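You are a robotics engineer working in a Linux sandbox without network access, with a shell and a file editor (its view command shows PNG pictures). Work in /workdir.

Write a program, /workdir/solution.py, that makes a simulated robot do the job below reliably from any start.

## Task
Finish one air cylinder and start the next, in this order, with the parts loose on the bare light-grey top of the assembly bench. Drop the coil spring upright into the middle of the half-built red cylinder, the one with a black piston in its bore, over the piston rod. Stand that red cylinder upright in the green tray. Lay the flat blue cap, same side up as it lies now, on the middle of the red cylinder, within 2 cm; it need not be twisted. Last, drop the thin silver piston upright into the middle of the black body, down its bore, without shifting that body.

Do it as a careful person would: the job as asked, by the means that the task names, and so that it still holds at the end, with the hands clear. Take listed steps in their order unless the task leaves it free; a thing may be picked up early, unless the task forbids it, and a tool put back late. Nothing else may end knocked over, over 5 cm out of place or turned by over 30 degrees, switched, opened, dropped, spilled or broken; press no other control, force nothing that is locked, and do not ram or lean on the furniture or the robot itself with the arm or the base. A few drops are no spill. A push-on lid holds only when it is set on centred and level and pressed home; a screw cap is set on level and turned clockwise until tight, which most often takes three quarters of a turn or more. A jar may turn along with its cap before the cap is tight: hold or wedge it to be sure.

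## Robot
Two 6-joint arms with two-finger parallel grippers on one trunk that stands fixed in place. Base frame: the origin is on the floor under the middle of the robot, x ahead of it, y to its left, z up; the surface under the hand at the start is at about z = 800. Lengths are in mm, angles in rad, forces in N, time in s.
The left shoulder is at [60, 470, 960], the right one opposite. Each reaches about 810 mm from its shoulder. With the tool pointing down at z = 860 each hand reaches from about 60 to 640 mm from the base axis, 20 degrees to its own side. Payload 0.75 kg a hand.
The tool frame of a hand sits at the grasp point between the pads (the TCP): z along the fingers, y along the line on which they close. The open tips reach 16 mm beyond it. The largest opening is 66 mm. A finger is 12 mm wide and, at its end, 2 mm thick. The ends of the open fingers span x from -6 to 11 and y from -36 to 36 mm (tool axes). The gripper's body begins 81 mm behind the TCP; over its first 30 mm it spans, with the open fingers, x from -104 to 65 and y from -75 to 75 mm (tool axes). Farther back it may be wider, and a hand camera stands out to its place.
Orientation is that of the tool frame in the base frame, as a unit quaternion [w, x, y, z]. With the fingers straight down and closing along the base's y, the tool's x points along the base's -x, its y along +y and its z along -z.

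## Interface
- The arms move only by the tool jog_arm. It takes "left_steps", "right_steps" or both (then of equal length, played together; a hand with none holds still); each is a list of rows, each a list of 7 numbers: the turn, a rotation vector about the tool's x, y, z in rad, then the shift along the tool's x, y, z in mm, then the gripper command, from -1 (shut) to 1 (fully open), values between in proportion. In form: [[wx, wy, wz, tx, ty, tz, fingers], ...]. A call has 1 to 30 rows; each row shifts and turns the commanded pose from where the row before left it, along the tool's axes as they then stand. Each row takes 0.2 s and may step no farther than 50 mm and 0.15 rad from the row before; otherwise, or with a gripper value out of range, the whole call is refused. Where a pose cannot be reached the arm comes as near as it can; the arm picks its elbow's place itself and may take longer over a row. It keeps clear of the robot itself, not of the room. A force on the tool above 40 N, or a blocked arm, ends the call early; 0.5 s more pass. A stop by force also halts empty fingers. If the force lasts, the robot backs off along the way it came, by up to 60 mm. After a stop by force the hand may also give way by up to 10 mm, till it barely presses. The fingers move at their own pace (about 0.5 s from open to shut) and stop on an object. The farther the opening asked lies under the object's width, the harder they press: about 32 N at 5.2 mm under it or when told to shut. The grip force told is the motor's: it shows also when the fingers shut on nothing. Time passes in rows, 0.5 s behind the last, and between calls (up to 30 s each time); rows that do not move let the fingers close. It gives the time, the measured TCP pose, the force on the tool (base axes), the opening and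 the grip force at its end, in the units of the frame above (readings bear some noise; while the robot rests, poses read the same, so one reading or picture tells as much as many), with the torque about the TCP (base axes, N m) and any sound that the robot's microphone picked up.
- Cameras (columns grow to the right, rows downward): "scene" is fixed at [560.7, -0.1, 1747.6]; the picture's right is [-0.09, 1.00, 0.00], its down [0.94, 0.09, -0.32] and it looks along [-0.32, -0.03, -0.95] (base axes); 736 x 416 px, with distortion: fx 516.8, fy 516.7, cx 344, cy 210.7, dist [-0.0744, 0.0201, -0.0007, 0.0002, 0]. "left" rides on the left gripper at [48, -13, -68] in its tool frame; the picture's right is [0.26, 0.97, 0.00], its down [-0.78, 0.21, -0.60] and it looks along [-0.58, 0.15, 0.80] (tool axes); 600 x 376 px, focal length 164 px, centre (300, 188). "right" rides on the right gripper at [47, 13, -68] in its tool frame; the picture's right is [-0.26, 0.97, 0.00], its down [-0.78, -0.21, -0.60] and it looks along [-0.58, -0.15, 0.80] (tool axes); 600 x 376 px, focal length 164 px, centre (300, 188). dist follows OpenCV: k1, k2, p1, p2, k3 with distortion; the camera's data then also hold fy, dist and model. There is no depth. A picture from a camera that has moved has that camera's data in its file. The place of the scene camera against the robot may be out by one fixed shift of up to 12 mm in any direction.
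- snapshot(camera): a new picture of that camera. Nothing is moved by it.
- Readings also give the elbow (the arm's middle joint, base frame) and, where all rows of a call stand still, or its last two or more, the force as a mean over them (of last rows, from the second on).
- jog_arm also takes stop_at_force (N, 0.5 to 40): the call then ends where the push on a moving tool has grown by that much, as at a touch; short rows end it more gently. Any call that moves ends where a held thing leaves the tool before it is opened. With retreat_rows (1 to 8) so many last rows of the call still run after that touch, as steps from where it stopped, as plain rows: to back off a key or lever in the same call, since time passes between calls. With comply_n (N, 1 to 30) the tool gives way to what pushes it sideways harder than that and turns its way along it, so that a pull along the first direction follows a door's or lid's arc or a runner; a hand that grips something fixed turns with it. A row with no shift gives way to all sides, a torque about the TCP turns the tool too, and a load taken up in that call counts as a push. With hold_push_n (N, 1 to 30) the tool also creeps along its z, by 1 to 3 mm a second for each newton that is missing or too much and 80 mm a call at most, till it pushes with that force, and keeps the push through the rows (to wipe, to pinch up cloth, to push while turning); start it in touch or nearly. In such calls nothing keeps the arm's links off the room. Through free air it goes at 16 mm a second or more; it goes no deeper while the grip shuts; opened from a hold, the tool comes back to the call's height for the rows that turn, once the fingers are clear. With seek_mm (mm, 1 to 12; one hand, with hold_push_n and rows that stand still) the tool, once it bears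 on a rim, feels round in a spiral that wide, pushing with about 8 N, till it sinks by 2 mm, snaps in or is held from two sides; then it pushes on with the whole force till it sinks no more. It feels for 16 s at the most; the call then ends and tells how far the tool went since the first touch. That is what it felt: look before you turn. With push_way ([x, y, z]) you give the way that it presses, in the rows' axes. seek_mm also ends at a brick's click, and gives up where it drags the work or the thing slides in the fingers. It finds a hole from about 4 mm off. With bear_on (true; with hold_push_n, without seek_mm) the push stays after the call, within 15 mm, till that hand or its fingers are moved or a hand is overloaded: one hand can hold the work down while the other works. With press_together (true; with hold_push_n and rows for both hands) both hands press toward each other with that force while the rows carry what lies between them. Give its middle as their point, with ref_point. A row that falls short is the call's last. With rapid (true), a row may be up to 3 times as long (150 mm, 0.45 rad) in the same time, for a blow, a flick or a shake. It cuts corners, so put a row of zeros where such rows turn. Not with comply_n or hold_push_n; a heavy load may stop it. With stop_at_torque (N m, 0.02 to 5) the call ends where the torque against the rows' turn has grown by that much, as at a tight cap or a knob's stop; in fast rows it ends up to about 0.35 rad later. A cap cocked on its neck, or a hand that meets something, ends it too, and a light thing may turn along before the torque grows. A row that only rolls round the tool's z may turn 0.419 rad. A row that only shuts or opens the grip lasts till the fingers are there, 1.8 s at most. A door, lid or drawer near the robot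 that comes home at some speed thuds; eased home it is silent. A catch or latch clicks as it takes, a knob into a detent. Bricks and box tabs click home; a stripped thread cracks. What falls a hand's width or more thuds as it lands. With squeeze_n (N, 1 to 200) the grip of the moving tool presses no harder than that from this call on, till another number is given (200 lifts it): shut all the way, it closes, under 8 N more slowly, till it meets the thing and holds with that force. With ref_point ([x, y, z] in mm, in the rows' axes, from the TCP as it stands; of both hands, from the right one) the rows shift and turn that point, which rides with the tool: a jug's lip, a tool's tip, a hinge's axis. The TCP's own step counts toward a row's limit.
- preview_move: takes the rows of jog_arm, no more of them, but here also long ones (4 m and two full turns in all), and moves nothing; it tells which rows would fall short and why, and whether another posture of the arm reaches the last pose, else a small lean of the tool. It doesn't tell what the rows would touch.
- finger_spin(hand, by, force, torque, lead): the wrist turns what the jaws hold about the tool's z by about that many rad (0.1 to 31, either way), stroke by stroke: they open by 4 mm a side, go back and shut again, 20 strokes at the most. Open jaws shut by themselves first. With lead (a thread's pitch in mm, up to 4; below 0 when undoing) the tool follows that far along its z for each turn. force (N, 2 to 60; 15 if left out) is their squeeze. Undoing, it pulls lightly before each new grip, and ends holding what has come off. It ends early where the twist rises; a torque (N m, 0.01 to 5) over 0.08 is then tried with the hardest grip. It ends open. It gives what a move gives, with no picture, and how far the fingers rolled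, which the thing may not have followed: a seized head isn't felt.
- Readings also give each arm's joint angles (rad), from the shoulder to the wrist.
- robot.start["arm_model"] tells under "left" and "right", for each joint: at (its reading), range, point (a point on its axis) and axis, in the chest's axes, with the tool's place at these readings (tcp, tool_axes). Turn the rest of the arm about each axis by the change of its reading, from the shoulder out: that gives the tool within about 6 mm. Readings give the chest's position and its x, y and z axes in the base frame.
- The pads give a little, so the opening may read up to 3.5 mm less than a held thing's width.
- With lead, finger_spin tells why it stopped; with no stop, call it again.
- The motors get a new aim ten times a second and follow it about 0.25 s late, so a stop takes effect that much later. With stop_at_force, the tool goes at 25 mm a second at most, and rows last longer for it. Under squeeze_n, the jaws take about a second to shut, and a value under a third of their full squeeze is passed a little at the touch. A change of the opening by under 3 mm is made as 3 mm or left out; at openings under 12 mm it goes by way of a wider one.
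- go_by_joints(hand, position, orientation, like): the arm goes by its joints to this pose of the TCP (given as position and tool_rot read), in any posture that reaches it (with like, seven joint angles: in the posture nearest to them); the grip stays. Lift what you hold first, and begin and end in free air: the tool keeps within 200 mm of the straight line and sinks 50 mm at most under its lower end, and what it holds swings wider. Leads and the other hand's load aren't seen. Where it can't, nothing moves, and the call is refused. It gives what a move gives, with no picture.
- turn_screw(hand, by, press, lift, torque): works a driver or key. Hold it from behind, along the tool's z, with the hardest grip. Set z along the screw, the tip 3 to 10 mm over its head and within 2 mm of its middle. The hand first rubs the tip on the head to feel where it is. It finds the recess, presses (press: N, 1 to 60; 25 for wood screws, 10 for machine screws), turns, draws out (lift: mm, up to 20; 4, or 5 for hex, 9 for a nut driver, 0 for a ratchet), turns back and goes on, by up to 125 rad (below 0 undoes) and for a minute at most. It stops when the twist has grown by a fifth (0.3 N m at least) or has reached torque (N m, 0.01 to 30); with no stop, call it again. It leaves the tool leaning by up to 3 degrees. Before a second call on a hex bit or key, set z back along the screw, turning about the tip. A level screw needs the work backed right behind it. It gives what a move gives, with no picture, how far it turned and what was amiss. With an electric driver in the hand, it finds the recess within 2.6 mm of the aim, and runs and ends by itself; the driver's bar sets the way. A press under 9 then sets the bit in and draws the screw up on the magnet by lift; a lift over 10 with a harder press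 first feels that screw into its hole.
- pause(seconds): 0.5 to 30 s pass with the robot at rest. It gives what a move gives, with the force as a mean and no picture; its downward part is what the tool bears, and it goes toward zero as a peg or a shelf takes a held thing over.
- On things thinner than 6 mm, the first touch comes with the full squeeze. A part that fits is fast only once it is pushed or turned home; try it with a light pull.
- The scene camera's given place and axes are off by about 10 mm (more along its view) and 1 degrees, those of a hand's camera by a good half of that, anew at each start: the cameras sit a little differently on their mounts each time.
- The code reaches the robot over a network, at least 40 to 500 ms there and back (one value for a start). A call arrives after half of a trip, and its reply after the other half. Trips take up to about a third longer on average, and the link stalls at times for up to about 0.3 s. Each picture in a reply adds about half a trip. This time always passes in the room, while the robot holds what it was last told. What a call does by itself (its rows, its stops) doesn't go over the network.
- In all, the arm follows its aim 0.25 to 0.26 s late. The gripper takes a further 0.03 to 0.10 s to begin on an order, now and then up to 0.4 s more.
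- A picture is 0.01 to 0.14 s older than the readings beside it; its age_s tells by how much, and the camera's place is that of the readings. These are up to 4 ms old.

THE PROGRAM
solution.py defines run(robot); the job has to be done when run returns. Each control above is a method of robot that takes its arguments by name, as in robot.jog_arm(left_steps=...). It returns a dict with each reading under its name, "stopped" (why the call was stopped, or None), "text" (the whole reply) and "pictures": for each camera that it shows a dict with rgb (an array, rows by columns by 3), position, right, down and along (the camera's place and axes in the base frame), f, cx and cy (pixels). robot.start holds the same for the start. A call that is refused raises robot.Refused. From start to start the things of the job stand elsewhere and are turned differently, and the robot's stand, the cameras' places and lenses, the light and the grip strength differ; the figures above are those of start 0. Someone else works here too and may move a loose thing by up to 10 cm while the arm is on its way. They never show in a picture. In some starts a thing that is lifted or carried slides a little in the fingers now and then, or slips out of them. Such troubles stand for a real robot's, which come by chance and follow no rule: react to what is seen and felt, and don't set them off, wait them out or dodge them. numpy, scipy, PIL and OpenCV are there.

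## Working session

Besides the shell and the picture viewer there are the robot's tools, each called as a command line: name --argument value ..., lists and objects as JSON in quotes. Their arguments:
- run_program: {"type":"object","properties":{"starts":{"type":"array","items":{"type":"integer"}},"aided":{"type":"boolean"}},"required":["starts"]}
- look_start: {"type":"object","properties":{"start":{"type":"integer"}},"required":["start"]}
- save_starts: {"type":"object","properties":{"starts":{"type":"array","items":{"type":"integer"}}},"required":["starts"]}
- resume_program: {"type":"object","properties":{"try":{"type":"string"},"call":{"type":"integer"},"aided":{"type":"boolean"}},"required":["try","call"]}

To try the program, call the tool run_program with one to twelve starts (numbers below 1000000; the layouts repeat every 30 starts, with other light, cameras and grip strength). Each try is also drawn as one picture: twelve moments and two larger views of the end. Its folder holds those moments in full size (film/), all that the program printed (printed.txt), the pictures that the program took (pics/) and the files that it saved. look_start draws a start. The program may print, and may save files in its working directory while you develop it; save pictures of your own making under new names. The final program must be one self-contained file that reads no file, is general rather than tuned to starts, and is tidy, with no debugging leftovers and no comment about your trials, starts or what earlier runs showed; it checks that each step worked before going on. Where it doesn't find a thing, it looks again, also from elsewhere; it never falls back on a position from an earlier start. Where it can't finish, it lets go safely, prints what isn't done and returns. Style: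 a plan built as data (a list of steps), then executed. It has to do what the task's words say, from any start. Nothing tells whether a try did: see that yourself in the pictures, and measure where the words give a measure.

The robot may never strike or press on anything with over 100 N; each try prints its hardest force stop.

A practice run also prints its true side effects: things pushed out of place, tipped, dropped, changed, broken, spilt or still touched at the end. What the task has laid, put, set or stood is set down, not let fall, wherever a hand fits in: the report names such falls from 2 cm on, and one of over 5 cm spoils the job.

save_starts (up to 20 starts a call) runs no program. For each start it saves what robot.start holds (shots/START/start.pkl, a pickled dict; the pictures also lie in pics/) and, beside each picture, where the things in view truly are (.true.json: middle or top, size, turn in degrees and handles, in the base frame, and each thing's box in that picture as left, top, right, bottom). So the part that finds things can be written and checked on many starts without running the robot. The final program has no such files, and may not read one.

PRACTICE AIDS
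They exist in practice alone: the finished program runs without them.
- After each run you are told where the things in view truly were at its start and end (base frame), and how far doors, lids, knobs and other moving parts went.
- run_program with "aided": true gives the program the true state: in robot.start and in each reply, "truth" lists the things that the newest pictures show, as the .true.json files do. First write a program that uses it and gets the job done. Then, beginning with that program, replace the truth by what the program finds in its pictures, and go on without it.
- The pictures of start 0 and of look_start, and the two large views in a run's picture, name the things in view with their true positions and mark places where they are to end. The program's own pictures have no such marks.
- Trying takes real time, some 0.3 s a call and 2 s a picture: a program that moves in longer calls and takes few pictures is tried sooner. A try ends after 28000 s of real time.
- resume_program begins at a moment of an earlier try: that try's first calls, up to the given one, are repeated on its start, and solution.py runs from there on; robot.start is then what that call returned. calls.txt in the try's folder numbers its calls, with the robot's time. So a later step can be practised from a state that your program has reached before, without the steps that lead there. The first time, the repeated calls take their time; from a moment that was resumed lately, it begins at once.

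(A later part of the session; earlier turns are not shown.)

```bash
cd /workdir/dev; cat b.sh; cat ed.py; wc -l src/*.py; cat src/a_head.py src/b_arm.py
```

```text
#!/bin/bash
cd /workdir/dev; cat src/*.py hook.py > ../solution.py; python -c "import ast;ast.parse(open('/workdir/solution.py').read())"
def sub(p,*pairs):
    p='/workdir/dev/src/'+p;s=open(p).read()
    for a,b in zip(pairs[::2],pairs[1::2]):
        assert s.count(a)==1,(p,a,s.count(a))
        s=s.replace(a,b)
    open(p,'w').write(s)
def between(p,a,b,new):
    p='/workdir/dev/src/'+p;s=open(p).read();i=s.index(a);j=s.index(b,i) if b else len(s)
    open(p,'w').write(s[:i]+new+s[j:])
   56 src/a_head.py
  221 src/b_arm.py
  154 src/c_vision.py
  116 src/d_find.py
  120 src/d_small.py
  170 src/e_world.py
   89 src/f_plan.py
  269 src/g_job.py
 1195 total
"""Finish one air cylinder and start the next."""
from collections import namedtuple
from contextlib import suppress

import cv2
import numpy as np
from scipy import ndimage
from scipy.optimize import least_squares
from scipy.spatial.transform import Rotation

# play: how far off its target's middle a part may be; sink: how far it is fed into a bore before it is dropped
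# (None: it is lowered till it rests).
Step = namedtuple("Step", "words part target play sink", defaults=(None,))
PLAN = [
    Step("drop the coil spring into the red cylinder", "spring", "red", play=0.6, sink=4.0),
    Step("stand the red cylinder in the green tray", "red", "tray", play=4.0),
    Step("lay the blue cap on the red cylinder", "cap", "red", play=0.6),
    Step("drop the thin piston into the black body", "piston", "black", play=0.4, sink=6.0),
]

# width: what the fingers read on it; depth: how far below its top they end; opening: before they shut.
Part = namedtuple("Part", "height radius width depth opening", defaults=(None,) * 3)
PARTS = {
    "spring": Part(14.0, 7.5, width=13.9, depth=7.0, opening=28.0),
    "piston": Part(21.0, 8.0, width=6.4, depth=11.0, opening=26.0),
    "red": Part(25.0, 20.0, width=39.0, depth=13.0, opening=54.0),
    "cap": Part(8.0, 20.0, width=38.6, depth=4.5, opening=54.0),
    "black": Part(22.0, 20.0),
}
TRAY_SIZE, TRAY_FLOOR, TRAY_HEIGHT = np.array([215.0, 84.0]), 3.0, 14.0
BENCH = 800.0
UP = np.array([0.0, 0.0, 1.0])


class Trouble(Exception):
    """An attempt went wrong; the step may be tried again."""


def turn_z(angle):
    c, s, zero = np.cos(angle), np.sin(angle), np.zeros_like(angle)
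    return np.stack([c, -s, zero, s, c, zero, zero, zero, zero + 1], -1).reshape(np.shape(angle) + (3, 3))


def turn_y(angle):
    c, s, zero = np.cos(angle), np.sin(angle), np.zeros_like(angle)
    return np.stack([c, zero, s, zero, zero + 1, zero, -s, zero, c], -1).reshape(np.shape(angle) + (3, 3))


def length(v):
    return np.linalg.norm(v, axis=-1)


def unit(v):
    return v / np.maximum(length(v), 1e-9)[..., None]


# ---------------------------------------------------------------- the arms

UPPER_ARM = np.array([59.55, 0.0, 300.0])
FOREARM = 300.0
HAND = 199.8                              # wrist to TCP
TIP = np.array([2.5, 0.0, 16.0])          # middle between the finger ends, tool frame
REACH = 590.0                             # shoulder to wrist, short of a straight elbow
FULL_OPENING = 66.0
SHOULDER_GIVE = 0.012                     # a sinking shoulder that falls further behind than this is held up
WRIST_FRICTION = np.array([0.0016, 0.0025])

# What is calibrated for each arm: joint zeros, shift and twist of the hand, sag of the pitch joints.
ZEROS, SHIFT, TWIST, SAG = slice(0, 6), slice(6, 9), slice(9, 12), slice(12, 15)
ERROR_SPREAD = np.array([0.012] * 3 + [0.04] * 3 + [1.0] * 3 + [0.007] * 3 + [0.015] * 3)


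class Arm:
    """One arm. A pose is (x, y, z, turn, lean): the place of the fingertips, the heading of the
    camera's side of the hand against the line from the shoulder, and the fingers' lean that way."""

    def __init__(self, robot, side):
        self.robot, self.side = robot, side
        self.sign = s = -1.0 if side == "left" else 1.0
        self.shoulder = np.array([60.0, -470.0 * s, 960.0])
        self.errors = np.zeros(len(ERROR_SPREAD))
        self.opening = FULL_OPENING
        self.read(robot.start)
        (tcp, axes), picture = self.forward(self.joints), robot.start["pictures"][side]
        left, _, right = np.linalg.svd(np.array([picture["right"], picture["down"], picture["along"]]).T)
        self.given_mount = axes.T @ (picture["position"] - tcp), axes.T @ left @ right
        self.mount_error = np.zeros(6)
        self.aim = None
        self.ways = np.zeros(2)           # the ways in which the friction of the wrist's roll and pitch is taken up

    def forward(self, q):
        """TCP and tool axes at the joint angles q (one set or many)."""
        q = np.moveaxis(q, -1, 0)
        upper = turn_z(self.sign * q[0]) @ turn_y(q[1])
        fore = upper @ turn_y(q[2])
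        axes = fore @ turn_z(self.sign * q[3]) @ turn_y(q[4]) @ turn_z(self.sign * q[5])
        return self.shoulder + upper @ UPPER_ARM + FOREARM * fore[..., 2] + HAND * axes[..., 2], axes

    def inverse(self, tcp, axes):
        """Joint angles for a TCP pose, elbow up."""
        wrist = tcp - HAND * axes[:, 2] - self.shoulder
        a, b, c = length(UPPER_ARM), FOREARM, min(length(wrist), 603.0)
        bend = np.arctan2(UPPER_ARM[0], UPPER_ARM[2])
        waist = np.arctan2(wrist[1], wrist[0])
        shoulder = np.arctan2(length(wrist[:2]), wrist[2]) - np.arccos((a * a + c * c - b * b) / (2 * a * c)) - bend
        elbow = np.pi - np.arccos((a * a + b * b - c * c) / (2 * a * b)) + bend
        m = (turn_z(waist) @ turn_y(shoulder + elbow)).T @ axes
        return np.array([self.sign * waist, shoulder, elbow, self.sign * np.arctan2(m[1, 2], m[0, 2]),
                         np.arccos(np.clip(m[2, 2], -1, 1)), self.sign * np.arctan2(m[2, 1], -m[2, 0])])

    def misreading(self, q, errors):
        """True joint angles minus the read ones."""
        out = length((self.forward(q)[0] - self.shoulder)[..., :2])
        pitch = q[..., 1] + q[..., 2]
        load = np.stack([out / 500 - 1, np.sin(pitch) - 1, np.sin(pitch + q[..., 4]) - 0.4], -1)
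        offset = np.zeros_like(q) + errors[ZEROS]
        offset[..., [1, 2, 4]] += errors[SAG] * load
        return offset

    def tool(self, q=None, errors=None):
        """True place of the fingertips and true tool axes at the read joint angles."""
        q = self.joints if q is None else q
        errors = self.errors if errors is None else errors
        tcp, axes = self.forward(q + self.misreading(q, errors))
        return tcp + axes @ (TIP + errors[SHIFT]), axes @ Rotation.from_rotvec(errors[TWIST]).as_matrix()

    def mount(self, error=None):
        """Place and axes of the hand's camera, seen from the fingertips in tool axes."""
        error = self.mount_error if error is None else error
        place, axes = self.given_mount
        return place + error[:3] - TIP, axes @ Rotation.from_rotvec(error[3:]).as_matrix()

    def camera(self, q, errors=None):
        tip, axes = self.tool(q, errors)
        place, turn = self.mount()
        return tip + axes @ place, axes @ turn

    def bearing(self, point):
        return np.arctan2(point[1] - self.shoulder[1], point[0] - self.shoulder[0])

    def axes_at(self, pose):
        return turn_z(self.bearing(pose) - self.sign * pose[3]) @ turn_y(-pose[4]) @ np.diag([1.0, -1.0, -1.0])

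    def backed_off(self, pose, up, back):
        """The pose, raised and drawn back against the hand's heading."""
        heading = turn_z(self.bearing(pose) - self.sign * pose[3])[:, 0]
        return np.r_[pose[:3] + up * UP - back * heading, pose[3:]]

    def wrist_at(self, pose):
        """The wrist's place, seen from the shoulder."""
        return pose[:3] - self.axes_at(pose) @ (TIP + [0, 0, HAND]) - self.shoulder

    def within_reach(self, pose):
        """The pose, drawn in level toward the shoulder where it lies too far out."""
        wrist = self.wrist_at(pose)
        excess = length(wrist[:2]) - np.sqrt(max(REACH ** 2 - wrist[2] ** 2, 0.0))
        return np.r_[pose[:2] - max(excess, 0.0) * unit(wrist[:2]), pose[2:]]

    def joints_for(self, pose):
        """What the joints read when the hand truly has this pose."""
        axes = self.axes_at(pose) @ Rotation.from_rotvec(-self.errors[TWIST]).as_matrix()
        true = self.inverse(pose[:3] - axes @ (TIP + self.errors[SHIFT]), axes)
        return true - self.misreading(true - self.errors[ZEROS], self.errors)

    @property
    def pose(self):
        tip, axes = self.tool()
        heading = np.arctan2(axes[0, 1], -axes[1, 1])
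        turn = self.sign * (self.bearing(tip) - heading) % (2 * np.pi)
        return np.r_[tip, turn, np.arcsin(axes[2, 0])]

    def read(self, reply):
        w, x, y, z = reply[self.side + "_tool_rot"]
        self.joints = self.inverse(np.array(reply[self.side + "_position"]), Rotation.from_quat([x, y, z, w]).as_matrix())
        self.width = reply[self.side + "_gripper_width"]

    def lag(self, q, motion):
        """How far weight and friction keep the joints from their aim while they move like that."""
        out = length((self.forward(q)[0] - self.shoulder)[:2]) / 485
        weight = np.array([0, 22 * out, 8, 0, -2, 0])
        friction = np.array([2.5, 17 * out, 7.5, 3, 4, 3.5])
        return (weight - friction * np.tanh(motion / 0.001)) / 1000

    def take_aim(self):
        """Make the commanded pose, which rows count from, a known one."""
        tcp, axes = self.forward(self.joints - self.lag(self.joints, 0.0))
        x, y, z, w = Rotation.from_matrix(axes).as_quat().tolist()
        with suppress(self.robot.Refused):      # then the reckoned one has to do
            self.read(self.robot.go_by_joints(hand=self.side, position=tcp.tolist(), orientation=[w, x, y, z]))
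        self.aim = tcp, axes

    def send(self, aims, **options):
        """Play a list of commanded TCP poses."""
        rows = []
        tcp, axes = self.aim
        for goal, goal_axes in aims:
            turn = Rotation.from_matrix(axes.T @ goal_axes).as_rotvec()
            count = int(max(length(goal - tcp) / 49, length(turn) / 0.148)) + 1
            shift = (goal - tcp) / count
            for _ in range(count):
                rows.append(np.r_[turn / count, axes.T @ shift, 2 * self.opening / FULL_OPENING - 1].tolist())
                tcp, axes = tcp + shift, axes @ Rotation.from_rotvec(turn / count).as_matrix()
        self.aim = None
        for first in range(0, len(rows), 30):
            reply = self.robot.jog_arm(**{self.side + "_steps": rows[first:first + 30]}, **options)
            self.read(reply)
            if reply["stopped"]:
                raise Trouble(f"the {self.side} arm stopped ({reply['stopped']})")
        self.aim = tcp, axes

    def travel(self, *poses, step=35.0, sinking=False):
        """Go through the poses along straight lines, leading the joints by their lag.

        Ends at rest, or with the joints set to go on sinking."""
        if self.aim is None:
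            self.take_aim()
        path = [self.pose]
        for pose in poses:
            start, change = path[-1], np.asarray(pose, float) - path[-1]
            count = int(max(length(change[:3]) / step, length(change[3:]) / 0.12)) + 1
            path += [start + change * k / count for k in range(1, count + 1)]
        joints = np.array([self.joints] + [self.joints_for(self.within_reach(pose)) for pose in path[1:]])
        motion = np.diff(joints, axis=0)
        aims = [q - self.lag(q, m) for q, m in zip(joints, [motion[0], *motion])]
        aims += [aims[-1], joints[-1] - self.lag(joints[-1], sinking * np.array([0, 1, 0, 0, -1, 0]))]
        self.ways = sinking * np.array([0.0, -1.0])
        self.send([self.forward(q) for q in aims])
        if length(self.tool()[0] - self.tool(joints[-1])[0]) > 20:
            self.aim = None
            raise Trouble(f"the {self.side} arm fell short")

    def come_down(self, pose):
        """Arrive at a pose from a little above it, ready to go on sinking."""
        self.take_aim()
        self.travel(pose + [0, 0, 10, 0, 0], pose, sinking=True)

    def lower(self, goal, pace=1.5, play=np.inf):
        """Sink the fingertips to the goal in short steps, and end sideways within the play of it.

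        The shoulder alone sinks and the wrist's light joints steer, so that no heavy joint has to reverse
        through its friction. Tells whether the hand came to rest on something on the way."""
        aim, slack, trims = self.inverse(*self.aim), np.inf, 0
        while True:
            tip = self.tool()[0]
            gap, levers = goal - tip, (self.tool(self.joints + 1e-4 * np.eye(6))[0] - tip) / 1e-4
            slack = min(slack, aim[1] - self.joints[1])
            push = aim[1] - self.joints[1] - slack
            note("gap", gap, push)
            if push > SHOULDER_GIVE:
                aim[1] -= push
                self.send([self.forward(aim)])
                return True
            arrived = gap[2] > -0.5
            trims += arrived
            if arrived and (length(gap[:2]) < play or trims > 8):
                return False
            sink = 0.0 if arrived else np.clip(-gap[2], 0.7, pace) / -levers[1, 2]
            wrist = levers[3:5, :2]
            turn = wrist @ np.clip(gap - sink * levers[1], -3, 3)[:2] / (length(wrist) ** 2 + 30 ** 2)
            ways = np.where(np.abs(turn) * length(wrist) > 0.25, np.sign(turn), self.ways)
            turn = 0.7 * turn * (turn * ways > 0) + WRIST_FRICTION * (ways - self.ways)
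            aim += [0, sink, 0, *turn, -turn[0] * np.cos(aim[4])]
            self.ways = ways
            self.send([self.forward(aim)])

    def set_opening(self, opening, **options):
        if self.aim is None:
            self.take_aim()
        self.opening = float(np.clip(opening, 0.0, FULL_OPENING))
        self.send([self.aim], **options)

    def rise(self, height):
        pose = self.pose
        if pose[2] < height - 5:
            self.travel(np.r_[pose[:2], height, pose[3:]], step=20.0)
```

```bash
cd /workdir/dev; cat src/c_vision.py src/d_find.py
```

```text
# ---------------------------------------------------------------- pictures

def sample(image, pixels, order=1, outside=0.0):
    return ndimage.map_coordinates(image, [pixels[..., 1], pixels[..., 0]], order=order, cval=outside)


def grown(mask, margin):
    return cv2.dilate(mask.astype(np.uint8), cv2.getStructuringElement(cv2.MORPH_ELLIPSE, (2 * margin + 1,) * 2))


class Lens:
    """A pinhole camera at a place, with its right, down and forward axes as columns."""

    def __init__(self, picture, place, axes):
        self.f, self.centre = picture["f"], np.array([picture["cx"], picture["cy"]]) - 0.5
        self.place, self.axes = place, axes

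    def pixels(self, points):
        seen = (points - self.place) @ self.axes
        return self.f * seen[..., :2] / np.maximum(seen[..., 2:], 1.0) + self.centre

    def scale(self, point):
        """Pixels for each mm at that point."""
        return self.f / max((point - self.place) @ self.axes[:, 2], 30.0)

    def rays(self, pixels):
        flat = (np.asarray(pixels) - self.centre) / self.f
        return unit(np.concatenate([flat, np.ones_like(flat[..., :1])], -1) @ self.axes.T)

    def on_level(self, pixels, height):
        rays = self.rays(pixels)
        return self.place + rays * (height - self.place[2]) / np.minimum(rays[..., 2:], -0.01)

    def edges(self, points, along, outward):
        """Pixels of points on edges, and the edges' outward normals in the picture."""
        pixels = self.pixels(points)
        normals = unit(self.pixels(points + 0.1 * along) - pixels)[..., ::-1] * [1, -1]
        side = np.sum(normals * (self.pixels(points + 0.1 * outward) - pixels), -1)
        return pixels, normals * np.sign(side)[..., None]


def find_edges(image, hidden, pixels, normals, span):
    """The steepest rise of brightness along each normal: its pixel, and whether it is in view and is an edge."""
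    steps = np.arange(-span - 1, span + 1.01, 0.25)
    lines = pixels[:, None] + steps[:, None] * normals[:, None]
    visible = sample(hidden, lines, 0, 1).max(1) == 0
    profile = sample(image, lines)
    slope = 4 * ndimage.gaussian_filter1d(profile, 2.5, order=1, mode="nearest")
    rows, peak = np.arange(len(pixels)), slope[:, 4:-4].argmax(1) + 4
    before, at, after = (slope[rows, peak + k] for k in (-1, 0, 1))
    found = visible & (at > before) & (at >= after) & (at > 0.12 * profile[rows, peak] + 0.002)
    offset = steps[peak] + np.clip(0.125 * (before - after) / (before - 2 * at + after - 1e-9), -0.25, 0.25)
    return pixels + offset[:, None] * normals, visible, found


def fit_outline(image, hidden, outline, start, spread, spans):
    """Adjust a dark shape till its outline lies on the picture's edges.

    outline(values) gives the outline's pixels and outward normals. Returns the values, the share
    of the outline that is in view, and the share of that which lies on an edge."""
    values = np.array(start, float)
    prior = np.diag(1.0 / np.square(spread))
    for span in spans:
        pixels, normals = outline(values)
        edges, visible, found = find_edges(image, hidden, pixels, normals, span)
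        slope = np.stack([np.sum((outline(values + d)[0] - pixels) * normals, 1) for d in 1e-5 * np.eye(len(values))], 1) / 1e-5
        gap, move = np.sum((edges - pixels) * normals, 1), np.zeros(len(values))
        for scale in (span, span / 2, span / 4, span / 4):
            weighted = slope.T * found / (1 + ((gap - slope @ move) / scale) ** 2)
            move = np.linalg.solve(weighted @ slope + prior, weighted @ gap + prior @ (start - values))
        values += move
    matched = found & (np.abs(gap - slope @ move) < 0.7)
    return values, visible.mean(), matched.sum() / max(visible.sum(), 1)


def drum_outline(lens, top, radius, depth, count=72):
    """Outline of an upright drum with the middle of its top face at the given place."""
    toward = lens.place - top
    half = np.arccos(min(radius / max(length(toward[:2]), 1e-6), 1.0))
    angles = np.linspace(-np.pi, np.pi, count, endpoint=False) + np.pi / count
    outward = turn_z(angles + np.arctan2(toward[1], toward[0]))[..., 0]
    points = top + radius * outward - depth * np.outer(np.abs(angles) < half, UP)
    return lens.edges(points, np.cross(UP, outward), outward)


# A finger, seen from the middle of its end (y outward): its edges that show against the bench,
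# as (from, to, outward), and the corners of two blocks that cover all of it.
FINGER_EDGES = (((-3.5, 0, 0), (3.5, 0, 0), (0, -1, 1)),
                ((-6.26, 0.38, -4), (-18.5, 3.76, -40), (-1, -1, 0)),
                ((5.57, 3.53, -3), (10.4, 12.7, -25), (1, 0, 1)))
FINGER_BLOCKS = ([(-5, 0, 0), (5, 0, 0), (-5, 2.3, 0), (5, 2.3, 0), (17.5, 5, -57), (17.5, 26, -57), (-29, 6, -70), (-29, 26, -70)],
                 [(x, y, z) for y in (4, 27) for x, z in ((18, -55), (27, -63), (30, -70), (29, -77), (18, -88), (-25, -88), (-25, -60))])


def finger_outline(lens, width):
    share = np.linspace(0, 1, 14)[:, None]
    rows = []
    for side in (-1, 1):
        for edge in FINGER_EDGES:
            start, end, outward = np.array(edge) * [1, side, 1]
            rows.append(np.broadcast_arrays(start + share * (end - start) + [0, side * width / 2, 0], unit(end - start), outward))
    return lens.edges(*np.concatenate(rows, 1))


class View:
    """A picture of a hand's camera, with the state of the arm that took it."""

    def __init__(self, arm, picture):
        self.arm, self.picture, self.joints, self.width = arm, picture, arm.joints, arm.width
        self.rgb = picture["rgb"].astype(np.float32) / 255

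    def lens(self):
        return Lens(self.picture, *self.arm.camera(self.joints))

    def hull(self, pixels):
        """Mask of the convex patch round the given pixels."""
        corners = cv2.convexHull(np.rint(np.clip(pixels, -5000, 5000)).astype(np.int32))
        return cv2.fillConvexPoly(np.zeros(self.rgb.shape[:2], np.uint8), corners, 1)

    def fingers(self, margin=2):
        """Mask of the pixels that the fingers cover."""
        lens = Lens(self.picture, *self.arm.mount())
        mask = np.max([self.hull(lens.pixels((np.array(block) + [0, self.width / 2, 0]) * [1, side, 1]))
                       for side in (-1, 1) for block in FINGER_BLOCKS], 0)
        mask[-45:] = 1
        return grown(mask, margin)

    def coloured(self, name):
        r, g, b = np.moveaxis(cv2.blur(self.rgb, (3, 3)), -1, 0)
        if name == "red":
            return (r > 1.5 * g) & (r > 1.3 * b) & (r > 0.15)
        if name == "cap":
            return (b > 2.0 * r) & (b > 1.35 * g) & (b > 0.25)
        if name == "tray":
            return (g * g > 1.3 * r * b) & (g > 1.15 * r) & (g > 0.95 * b) & (g > 0.12)
        return np.maximum(r, b) < 0.55 * np.percentile(g[:160], 75)


def calibrate_mount(views):
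    """Find where the camera truly sits on the hand, from the open fingers. Tells whether it did."""
    arm, picture, width = views[0].arm, views[0].picture, views[0].width
    grey = np.max([view.rgb.mean(2) for view in views], 0)
    smooth = np.clip(cv2.GaussianBlur(grey, (0, 0), 1.5), 0.2, 0.45)
    place, axes = arm.mount(np.zeros(6))
    shifts = np.stack(np.meshgrid(*[np.arange(-21, 21.1, 1.5)] * 3), -1).reshape(-1, 1, 3)
    pixels, normals = finger_outline(Lens(picture, place + shifts, axes), width)
    best = (sample(smooth, pixels + 2 * normals, 0) - sample(smooth, pixels - 2 * normals, 0)).sum(1).argmax()
    arm.mount_error, _, matched = fit_outline(
        grey ** 2.2, np.zeros(grey.shape, np.uint8), lambda error: finger_outline(Lens(picture, *arm.mount(error)), width),
        np.r_[shifts[best, 0], 0, 0, 0], [20.0] * 3 + [0.02] * 3, (4, 2, 1.5))
    note("mount", arm.side, arm.mount_error, matched)
    return matched > 0.75


# ---------------------------------------------------------------- finding the bench, the tray and the round parts

# depth: of its widest part; tint: the mix of colours in which it is dark on bench and tray.
Drum = namedtuple("Drum", "depth tint")
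DRUMS = {"red": Drum(25.0, (-0.5, 1, 0, 0.22)), "black": Drum(22.0, (0, 1, 0, 0)), "cap": Drum(3.0, (0, 1, -0.5, 0.15))}


def fit_drum(view, name, top, hidden, spread):
    """Fit a round part near the given place: its top, and the share of it that is in view (0 if it is not there)."""
    lens, drum, own = view.lens(), DRUMS[name], view.coloured(name)

    def outline(place):
        return drum_outline(lens, place, PARTS[name].radius, drum.depth)

    image = np.maximum(view.rgb @ drum.tint[:3] + drum.tint[3], 0.02) ** 1.5
    top, visible, matched = fit_outline(image, hidden, outline, top, [spread] * 3, (6, 3, 1.5, 1.5))
    if name == "black":
        hidden = hidden | grown(own > hidden | grown(view.hull(outline(top)[0]), 6), 6)      # it has no edge against dark things
        top, visible, matched = fit_outline(image, hidden, outline, top, [spread] * 3, (1.5, 1.5))
    pixels, normals = outline(top)
    free = sample(hidden, pixels, 0, 1) == 0
    inside = sample(own, pixels - 2.5 * normals, 0)[free].sum()
    amid_red = sample(view.coloured("red"), pixels + 2.5 * normals, 0)[free].sum() if name == "black" else 0
    return top, visible if matched > 0.6 and inside - amid_red > 0.65 * free.sum() else 0.0


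def coloured_blobs(view, name, level):
    """Rough tops of the patches that have a part's colour and size."""
    lens, depth = view.lens(), DRUMS[name].depth
    mask = cv2.morphologyEx((view.coloured(name) & (view.fingers() == 0)).astype(np.uint8), cv2.MORPH_CLOSE, np.ones((3, 3)))
    for contour in cv2.findContours(mask, cv2.RETR_EXTERNAL, cv2.CHAIN_APPROX_SIMPLE)[0]:
        blob = cv2.moments(cv2.convexHull(contour))
        if blob["m00"] > 80:
            top = lens.on_level([blob["m10"] / blob["m00"], blob["m01"] / blob["m00"]], level - depth / 2) + UP * depth / 2
            area = cv2.contourArea(drum_outline(lens, top, PARTS[name].radius, depth)[0].astype(np.float32))
            if 0.55 * area < blob["m00"] < 1.7 * area:
                yield top


def ringed_bores(view, level):
    """Rough middles of the dark bores that have a lighter ring and then a dark groove round them."""
    lens, shade = view.lens(), np.log(view.rgb.mean(2) + 0.05)
    pixels = np.argwhere(view.coloured("black") & (view.fingers() | grown(view.coloured("red"), 4) == 0))[:, ::-1]
    places, contrast = lens.on_level(pixels, level), np.full(len(pixels), np.inf)
    for way in turn_z(np.arange(12) * 2.4)[..., 0]:
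        bore, ring, groove = (sample(shade, lens.pixels(places + radius * way), outside=np.nan) for radius in (3.0, 10.7, 14.8))
        contrast = np.minimum(contrast, np.minimum(ring - bore, 2 * (ring - groove) + 0.2))
        places, contrast = places[contrast > 0.15], contrast[contrast > 0.15]
    for _ in range(6):
        if len(places):
            best = places[contrast.argmax()]
            places, contrast = places[length(places - best) > 15], contrast[length(places - best) > 15]
            yield best


def find_drums(view, name, floor=BENCH):
    """Tops of all things in the picture that have this part's colour, shape and size."""
    level, found = floor + PARTS[name].height, []
    for top in ringed_bores(view, level) if name == "black" else coloured_blobs(view, name, level):
        far = length(top - view.lens().place)
        if far < 600:
            fitted, visible = fit_drum(view, name, top, view.fingers(), 100.0)
            if visible > (0.45 if name == "black" else 0.65) and length(fitted - top) < 0.22 * far:
                found.append(fitted)
    return found


def top_view(view, image, hidden, xs, ys, height):
    """The image as seen from above on a level plane; NaN where the picture does not show it."""
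    pixels = view.lens().pixels(np.stack(np.meshgrid(xs, ys, [height], indexing="ij"), -1)[:, :, 0])
    return np.where(sample(hidden, pixels, 0, 1) == 0, sample(image.astype(np.float32), pixels), np.nan)


def find_bench_edge(view, axis, way):
    """Where the plain top ends, going along an axis from the middle of the robot's workplace."""
    middle = np.array([420.0, 0.0])
    lines = [middle[k] + (way * np.arange(0, 620, 2.0) if k == axis else np.arange(-100, 101, 4.0)) for k in (0, 1)]
    hidden = view.fingers(4) | grown(view.coloured("red") | view.coloured("cap") | view.coloured("tray"), 6)
    strip = np.moveaxis(top_view(view, np.log(view.rgb[..., 0] + 0.02), hidden, *lines, BENCH), axis, 0)
    change = np.ma.masked_invalid(strip[4:] - strip[:-4])
    profile = np.where(change.count(1) >= 20, np.ma.median(change, 1).filled(0), np.nan)
    steps = np.flatnonzero(np.abs(profile) > 0.07)
    if len(steps) and steps[0] >= 20 and np.isfinite(profile[steps[0] - 20:steps[0]]).all():
        return lines[axis][steps[0] + 4]
    return None


def beyond_tray(offsets, heading):
    """How far points lie outside a tray's outline (below 0: inside), by their offsets from its middle."""
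    return np.max(np.abs(offsets[..., :2] @ turn_z(heading)[:2, :2]) - TRAY_SIZE / 2, -1)


def fit_tray(views, low, high, headings):
    """The tray that best fits the green, with its middle in a box: middle, heading, share in view, share that matches."""
    cell, border = 3.0, 44
    xs, ys = (np.arange(low[k] - cell * border, high[k] + cell * (border + 0.5), cell) for k in (0, 1))
    votes = np.zeros((len(xs), len(ys)))
    for view in views:
        hidden = view.fingers(4) | grown(view.coloured("red") | view.coloured("cap"), 6)
        near = np.hypot(*np.meshgrid(xs - view.lens().place[0], ys - view.lens().place[1], indexing="ij")) < 420
        votes += near * np.nan_to_num(top_view(view, 2.0 * view.coloured("tray") - 1, hidden, xs, ys, BENCH + TRAY_HEIGHT - 2))
    votes = np.clip(votes, -1, 1)
    offsets = cell * np.stack(np.mgrid[-border:border + 1, -border:border + 1], -1)
    middles = np.stack(np.meshgrid(xs, ys, indexing="ij"), -1)[border:-border, border:-border]
    fits = []
    for heading in headings:
        beyond = beyond_tray(offsets, heading)
        pattern = np.clip(-beyond / 8, -1, 1) * (beyond < 16)
        pattern /= np.abs(pattern).sum()
        scores = cv2.filter2D(votes, -1, pattern)[border:-border, border:-border] - 1e-5 * length(middles - (low + high) / 2)
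        i, j = np.unravel_index(scores.argmax(), scores.shape)
        fits.append((scores[i, j], heading, i, j, np.abs(votes[i:i + len(pattern), j:j + len(pattern)] * pattern).sum()))
    score, heading, i, j, visible = max(fits)
    return np.r_[middles[i, j], BENCH + TRAY_FLOOR], heading, visible, score / max(visible, 1e-6)
```

```bash
cd /workdir/dev; cat src/d_small.py src/e_world.py
```

```text
# ---------------------------------------------------------------- finding the spring and the piston

SMALL = ("spring", "piston")
ROUND = np.linspace(0, 2 * np.pi, 160)
CIRCLE = turn_z(ROUND)[..., 0]

Fit = namedtuple("Fit", "foot score")      # score: the share of the picture's pattern there that the part explains


def slopes(image, blur):
    return np.array(np.gradient(cv2.GaussianBlur(image, (0, 0), blur)))


def draw_small(lens, name, foot, axis):
    """What a small part may look like: its pixels, and layers whose weighted sum gives the picture's slopes there."""
    frame = Rotation.align_vectors([axis], [UP])[0].as_matrix()

    def ring(radius, height, angles=ROUND):
        return lens.pixels(foot + (radius * turn_z(angles)[..., 0] + np.outer(height + 0 * angles, UP)) @ frame.T)

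    outer = np.r_[ring(11, 0), ring(10.5 if name == "spring" else 7, PARTS[name].height)]
    corner = np.floor(outer.min(0)).astype(int) - 4
    size = np.ceil(outer.max(0)).astype(int) + 5 - corner
    scale = lens.scale(foot)

    def paint(pixels, line=0.0):
        canvas = np.zeros(4 * size[::-1], np.uint8)
        points = np.rint((pixels - corner) * 64 + 24).astype(np.int32)
        if line:
            cv2.polylines(canvas, [points], False, 255, max(round(4 * scale * line), 1), shift=4)
        else:
            cv2.fillConvexPoly(canvas, cv2.convexHull(points), 255, shift=4)
        return cv2.resize(canvas, size.tolist(), interpolation=cv2.INTER_AREA) / 255

    layers, faces, uncovered = [], [], 1.0
    if name == "spring":
        layers = [paint(ring(6.75, 14 * ROUND / ROUND[-1], 6 * ROUND + phase), line=1.1) for phase in (0, 2.1, 4.2)]
    else:
        rod_end, rod_root, head, sole = ring(3.3, 20.5), ring(3.3, 3), ring(7.7, 3), ring(7.7, 0)
        for outline in (rod_end, np.r_[rod_end, rod_root], head, np.r_[head, sole]):
            faces.append(np.clip(paint(outline) + uncovered - 1, 0, 1))
            uncovered = uncovered - faces[-1]
    shadow = cv2.GaussianBlur(paint(ring(8, 0)), (0, 0), 3.5 * scale) * uncovered
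    ramps = np.meshgrid(np.linspace(-1, 1, size[0]), np.linspace(-1, 1, size[1]))
    layers += [face * ramp for face in faces + [shadow] for ramp in (1, *ramps)]
    window = paint(outer) > 0
    return corner + np.argwhere(window)[:, ::-1], np.array([slopes(layer, 0.9)[:, window].ravel() for layer in layers]).T


def fit_small(view, name, foot, hidden, span, axis=UP):
    """Look for a small part within so many pixels of a place."""
    lens, images = view.lens(), slopes(np.log(view.rgb.mean(2) + 0.3), 0.8)
    for span in (span, 2):
        pixels, basis = draw_small(lens, name, foot, axis)
        shifts = np.stack(np.meshgrid(*[np.arange(-span, span + 1)] * 2), -1)
        pixels = shifts.reshape(-1, 1, 2) + pixels
        free = np.tile(1.0 - sample(hidden, pixels, 0, 1), 2)
        values = np.hstack([sample(image, pixels, 0) for image in images]) * free
        count = basis.shape[1]
        gram = (free @ (basis[:, :, None] * basis[:, None]).reshape(len(basis), -1)).reshape(-1, count, count)
        sums = values @ basis
        explained = np.sum(np.linalg.solve(gram + 0.003 * np.eye(count), sums[..., None])[..., 0] * sums, 1)
        scores = (explained / (np.sum(values ** 2, 1) + len(basis) * 0.004 ** 2) * (free.mean(1) > 0.45)).reshape(shifts.shape[:2])
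        row, column = np.array(np.unravel_index(scores[1:-1, 1:-1].argmax(), (2 * span - 1,) * 2)) + 1
        before, at, after = np.array([scores[row, column - 1:column + 2], scores[row - 1:row + 2, column]]).T
        shift = shifts[row, column] + np.clip(0.5 * (before - after) / (before - 2 * at + after - 1e-9), -1, 1)
        middle = foot + axis * PARTS[name].height / 2
        foot = foot + lens.on_level(lens.pixels(middle) + shift, middle[2]) - middle
    return Fit(foot, at[0])


def large_things(view):
    """Mask of the fingers and of whatever is coloured, or dark and larger than the small parts."""
    dark = cv2.morphologyEx(view.coloured("black").astype(np.uint8), cv2.MORPH_OPEN, np.ones((19, 19)))
    return grown(view.coloured("red") | view.coloured("cap") | view.coloured("tray") | dark, 4) | view.fingers(3)


def stands_free(view, foot, hidden):
    """How surely (0 to 1) a small thing stands there on the plain bench, and not just a corner of a larger one."""
    lens, grey = view.lens(), view.rgb.mean(2)
    outline = lens.pixels(foot + np.concatenate([radius * CIRCLE + height * UP for radius, height in ((8, 0), (7.5, 14), (3.5, 21))]))
    body, scale = grown(view.hull(outline), 1), lens.scale(foot)
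    band = grown(body, int(7 * scale + 2.5)) > grown(body, int(3 * scale + 1.5)) | view.fingers(3)
    free = (body > hidden).sum() / max(body.sum(), 1) * sample(np.ones_like(grey), outline, 0).mean()
    if free < 0.6 or not band.any():
        return 0.0
    light, gradient = np.percentile(grey[band], 80), slopes(np.log(grey + 0.3), 1.0)
    plain = np.mean(np.abs(grey[band] / light - 1) < 0.16)
    weak, strong = np.linalg.eigvalsh(gradient[:, body > hidden] @ gradient[:, body > hidden].T) / (body > hidden).sum()
    rounded, bright = weak > 0.3 * strong, np.percentile(grey[body > 0], 10) > 0.22 * light
    distinct = np.sqrt(weak + strong) > 1.8 * np.percentile(np.hypot(*gradient)[band], 70)
    return free * plain ** 2 if plain > 0.42 and rounded and bright and distinct else 0.0


def find_small(view):
    """All small things that stand on plain, light ground: for each, the fits of both small parts and how sure it is."""
    lens, hidden = view.lens(), large_things(view)
    down, across = slopes(np.log(view.rgb.mean(2) + 0.3), 1.0) * (hidden == 0)
    a, b, c = (cv2.GaussianBlur(product, (0, 0), 3.5) for product in (across * across, across * down, down * down))
    busy = np.sqrt(np.maximum((a + c) / 2 - np.hypot((a - c) / 2, b), 0))
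    peaks = np.argwhere((busy == ndimage.maximum_filter(busy, 19)) & (hidden == 0) & (busy > 0.009))[:, ::-1]
    for (column, row), place in zip(peaks, lens.on_level(peaks, BENCH + 6)):
        if length(place - lens.place) < 370 and busy[row, column] > 5 * np.median(sample(busy, lens.pixels(place + 32 * CIRCLE))):
            piston = fit_small(view, "piston", place - 6 * UP, hidden, 9)
            spring = max((fit_small(view, "spring", foot, hidden, span) for foot, span in ((place - 6 * UP, 9), (piston.foot, 4))),
                         key=lambda fit: fit.score)
            best = max(spring, piston, key=lambda fit: fit.score)
            if best.score > 0.5 and (sure := stands_free(view, best.foot, hidden)):
                yield spring, piston, sure


def shows_in_bore(view, name, top):
    """Whether the spring's coil or the piston's rod shines, all round, in the dark bore of a body with that top."""
    level, radii, least = (-3.0, np.arange(5.2, 9.6, 0.5), 0.035) if name == "spring" else (1.5, np.arange(0.5, 7.0, 0.5), 0.07)
    shine = sample(view.rgb[..., 1], view.lens().pixels(top + level * UP + radii[:, None, None] * CIRCLE))
    rim = sample(view.coloured("red"), view.lens().pixels(top + 11.7 * CIRCLE), 0)
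    note("bore", name, np.percentile(np.ptp(shine, axis=0), [10, 30, 50]) * 255, rim.mean())
    return np.percentile(np.ptp(shine, axis=0), 30) > least and (name == "piston" or rim.mean() > 0.92)


# ---------------------------------------------------------------- what is known of the bench

RIGHT_END = -620.0        # the bench goes on to the right; it is searched this far


class Mark:
    """A thing for as long as it stays put: the middle of its top (of the tray: of its floor)."""

    def __init__(self, name, top, heading=0.0):
        self.name, self.top, self.heading = name, np.array(top, float), heading
        self.ranged = name in DRUMS and np.isclose(top[2], BENCH + PARTS[name].height)      # its size in a picture tells its distance


Sighting = namedtuple("Sighting", "arm joints mark seen")     # seen: the top in the camera's frame


def calibrate(arms, sightings):
    """Adjust the arms' errors and the marks till all sightings of each mark agree."""
    marks = list(dict.fromkeys(s.mark for s in sightings))
    size = len(ERROR_SPREAD) + len(PARTS)
    tops = np.array([mark.top for mark in marks])
    groups = []
    for arm in arms:
        own = [s for s in sightings if s.arm is arm]
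        if own:
            groups.append((arm, np.array([s.joints for s in own]), np.array([s.seen for s in own]), [marks.index(s.mark) for s in own],
                           [list(PARTS).index(s.mark.name) for s in own], np.array([s.mark.ranged for s in own])))

    def unpack(values):
        return values[:size * len(groups)].reshape(-1, size), np.c_[values[size * len(groups):].reshape(-1, 2), np.zeros(len(marks))]

    def misfit(values):
        scaled, moves = unpack(values)
        rows = [scaled.ravel()]
        for own, (arm, joints, seen, index, kind, ranged) in zip(scaled, groups):
            errors, size_errors = own[:-len(PARTS)] * ERROR_SPREAD, own[-len(PARTS):]
            place, axes = arm.camera(joints, errors)
            gap = np.einsum("nij,ni->nj", axes, (tops + moves)[index] - place) - seen
            far = length(seen) / 100
            along = np.sum(gap * unit(seen), 1)
            across = (gap - along[:, None] * unit(seen)) / (np.where(ranged, 0.25, 0.35) * far)[:, None]
            both = np.c_[across, ranged * (along / (0.8 * far ** 2) + size_errors[kind])]
            rows.append((both / (1 + length(both)[:, None] ** 2 / 9) ** 0.3).ravel())
        return np.concatenate(rows)

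    start = [np.r_[group[0].errors / ERROR_SPREAD, np.zeros(len(PARTS))] for group in groups] + [np.zeros(2 * len(marks))]
    scaled, moves = unpack(least_squares(misfit, np.concatenate(start), method="lm", ftol=1e-4).x)
    for own, group in zip(scaled, groups):
        group[0].errors = own[:-len(PARTS)] * ERROR_SPREAD
    for mark, move in zip(marks, moves):
        mark.top += move


class Bench:
    """The bench's outline and the things on it, kept up to date from the pictures."""

    def __init__(self, arms):
        self.arms = arms
        self.near, self.far, self.left = 300.0, 520.0, 200.0      # cautious, until they are measured
        self.marks, self.sightings = {}, []

    def measure_outline(self, views):
        for edge, axis, way in (("near", 0, -1), ("far", 0, 1), ("left", 1, 1)):
            found = [place for view in views if (place := find_bench_edge(view, axis, way)) is not None]
            if found:
                setattr(self, edge, np.median(found))
        note("outline", self.near, self.far, self.left)

    def bears(self, point):
        return self.near < point[0] < self.far + 15 and RIGHT_END < point[1] < self.left

    def grid(self, margin, cell):
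        xs, ys = np.arange(self.near + margin, self.far - margin, cell), np.arange(RIGHT_END + margin, self.left - margin, cell)
        return np.stack(np.meshgrid(xs, ys, BENCH), -1).reshape(-1, 3)

    def floor_at(self, point, name):
        """The height of a part's foot when it stands at that place."""
        tray, red = self.marks.get("tray"), self.marks.get("red")
        if name == "cap" and red and length((point - red.top)[:2]) < 25:
            return red.top[2] - 2
        return BENCH + TRAY_FLOOR * bool(tray and beyond_tray(point - tray.top, tray.heading) < 0)

    def expect(self, name, point):
        """Mark a part that has been let go at or over that place."""
        self.marks[name] = Mark(name, [point[0], point[1], self.floor_at(point, name) + PARTS[name].height])

    def is_over(self, name, target):
        offset = self.marks[name].top - self.marks[target].top
        return beyond_tray(offset, self.marks[target].heading) < 0 if target == "tray" else length(offset[:2]) < 25

    def add_sighting(self, view, mark, top):
        lens = view.lens()
        self.sightings.append(Sighting(view.arm, view.joints, mark, (top - lens.place) @ lens.axes))

    def track(self, view, mark):
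        """Where the picture shows a thing's top, if it is still about at its mark."""
        lens, name = view.lens(), mark.name
        far = length(mark.top - lens.place)
        if far > 400 or (mark.top - lens.place) @ lens.axes[:, 2] < 0.4 * far:
            return None
        if name == "tray":
            top, heading, visible, matched = fit_tray([view], mark.top[:2] - 21, mark.top[:2] + 21, mark.heading + np.arange(-3, 4) * 0.04)
            note("seen", name, top - mark.top, visible, matched)
            if visible > 0.3 and matched > 0.8:
                mark.top, mark.heading = top, heading
                return top
        elif name in SMALL:
            height = PARTS[name].height * UP
            foot, score = fit_small(view, name, mark.top - height, large_things(view), 13)
            rival = 0.0 if name == "spring" else fit_small(view, "spring", foot, large_things(view), 3).score
            note("seen", name, foot + height - mark.top, score, rival)
            if score > max(0.45, rival + 0.07):
                self.add_sighting(view, mark, foot + height)
                return foot + height
        else:
            for start in [mark.top] + find_drums(view, name, mark.top[2] - PARTS[name].height):
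                top, visible = fit_drum(view, name, start, view.fingers(), 30.0)
                if visible > 0.3 and length(top - mark.top) < 6 + 0.04 * far:
                    note("seen", name, top - mark.top, visible)
                    if visible > 0.75:
                        self.add_sighting(view, mark, top)
                    return top
        return None

    def look(self, arm, wanted=None):
        """Take a picture; view.tops tells where it shows the round parts and the wanted thing."""
        view = View(arm, arm.robot.snapshot(camera=arm.side)["pictures"][arm.side])
        tops = {name: self.track(view, mark) for name, mark in self.marks.items() if name in DRUMS or name == wanted}
        pixels = {name: view.lens().pixels(top) for name, top in tops.items() if top is not None}
        if pixels and self.sightings:
            calibrate(self.arms, self.sightings)
        view.tops = {name: view.lens().on_level(pixel, self.marks[name].top[2]) for name, pixel in pixels.items()}
        note("state", {a.side: (a.errors.copy(), a.mount_error.copy()) for a in self.arms}, {n: m.top.copy() for n, m in self.marks.items()}, view.tops)
        return view

    def candidates(self, view, name):
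        """Tops of what may be this part in a picture, each with a vote for or against it."""
        if name in DRUMS:
            return [(top, 100 / length(top - view.lens().place)) for top in find_drums(view, name) if self.bears(top)]
        found = []
        for spring, piston, sure in find_small(view):
            lead = piston.score - spring.score - 0.05
            foot, vote = (piston.foot, sure * lead) if name == "piston" else (spring.foot, -sure * lead)
            if self.bears(foot) and all(length((foot - mark.top)[:2]) > 26 for mark in self.marks.values() if mark.name in DRUMS):
                found.append((foot + PARTS[name].height * UP, vote))
        return found

    def locate(self, name, views):
        """Mark a thing where most of the pictures show it. Tells whether they do."""
        if name == "tray":
            low, high = np.array([self.near + 20, RIGHT_END]), np.array([self.far + 10, self.left])
            top, heading, visible, matched = fit_tray(views, low, high, np.arange(0, np.pi, 0.05))
            note("locate", name, top, visible, matched)
            if visible > 0.6 and matched > 0.7:
                self.marks[name] = Mark(name, top, heading)
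            return name in self.marks
        hits = [(view, top, vote) for view in views for top, vote in self.candidates(view, name)]
        groups = [[hit for hit in hits if length(hit[1] - top) < (45 if name in DRUMS else 15)] for _, top, _ in hits]
        votes = [sum(vote for _, _, vote in group) for group in groups]
        note("locate", name, [(np.round(h[1]), round(v, 2)) for h, v in zip(hits, votes)])
        if max(votes, default=0) <= 0:
            return False
        group = groups[np.argmax(votes)]
        self.expect(name, np.median([top for _, top, _ in group], 0))
        for view, top in {view: top for view, top, _ in group}.items():
            self.add_sighting(view, self.marks[name], top)
        calibrate(self.arms, self.sightings)
        return True
```

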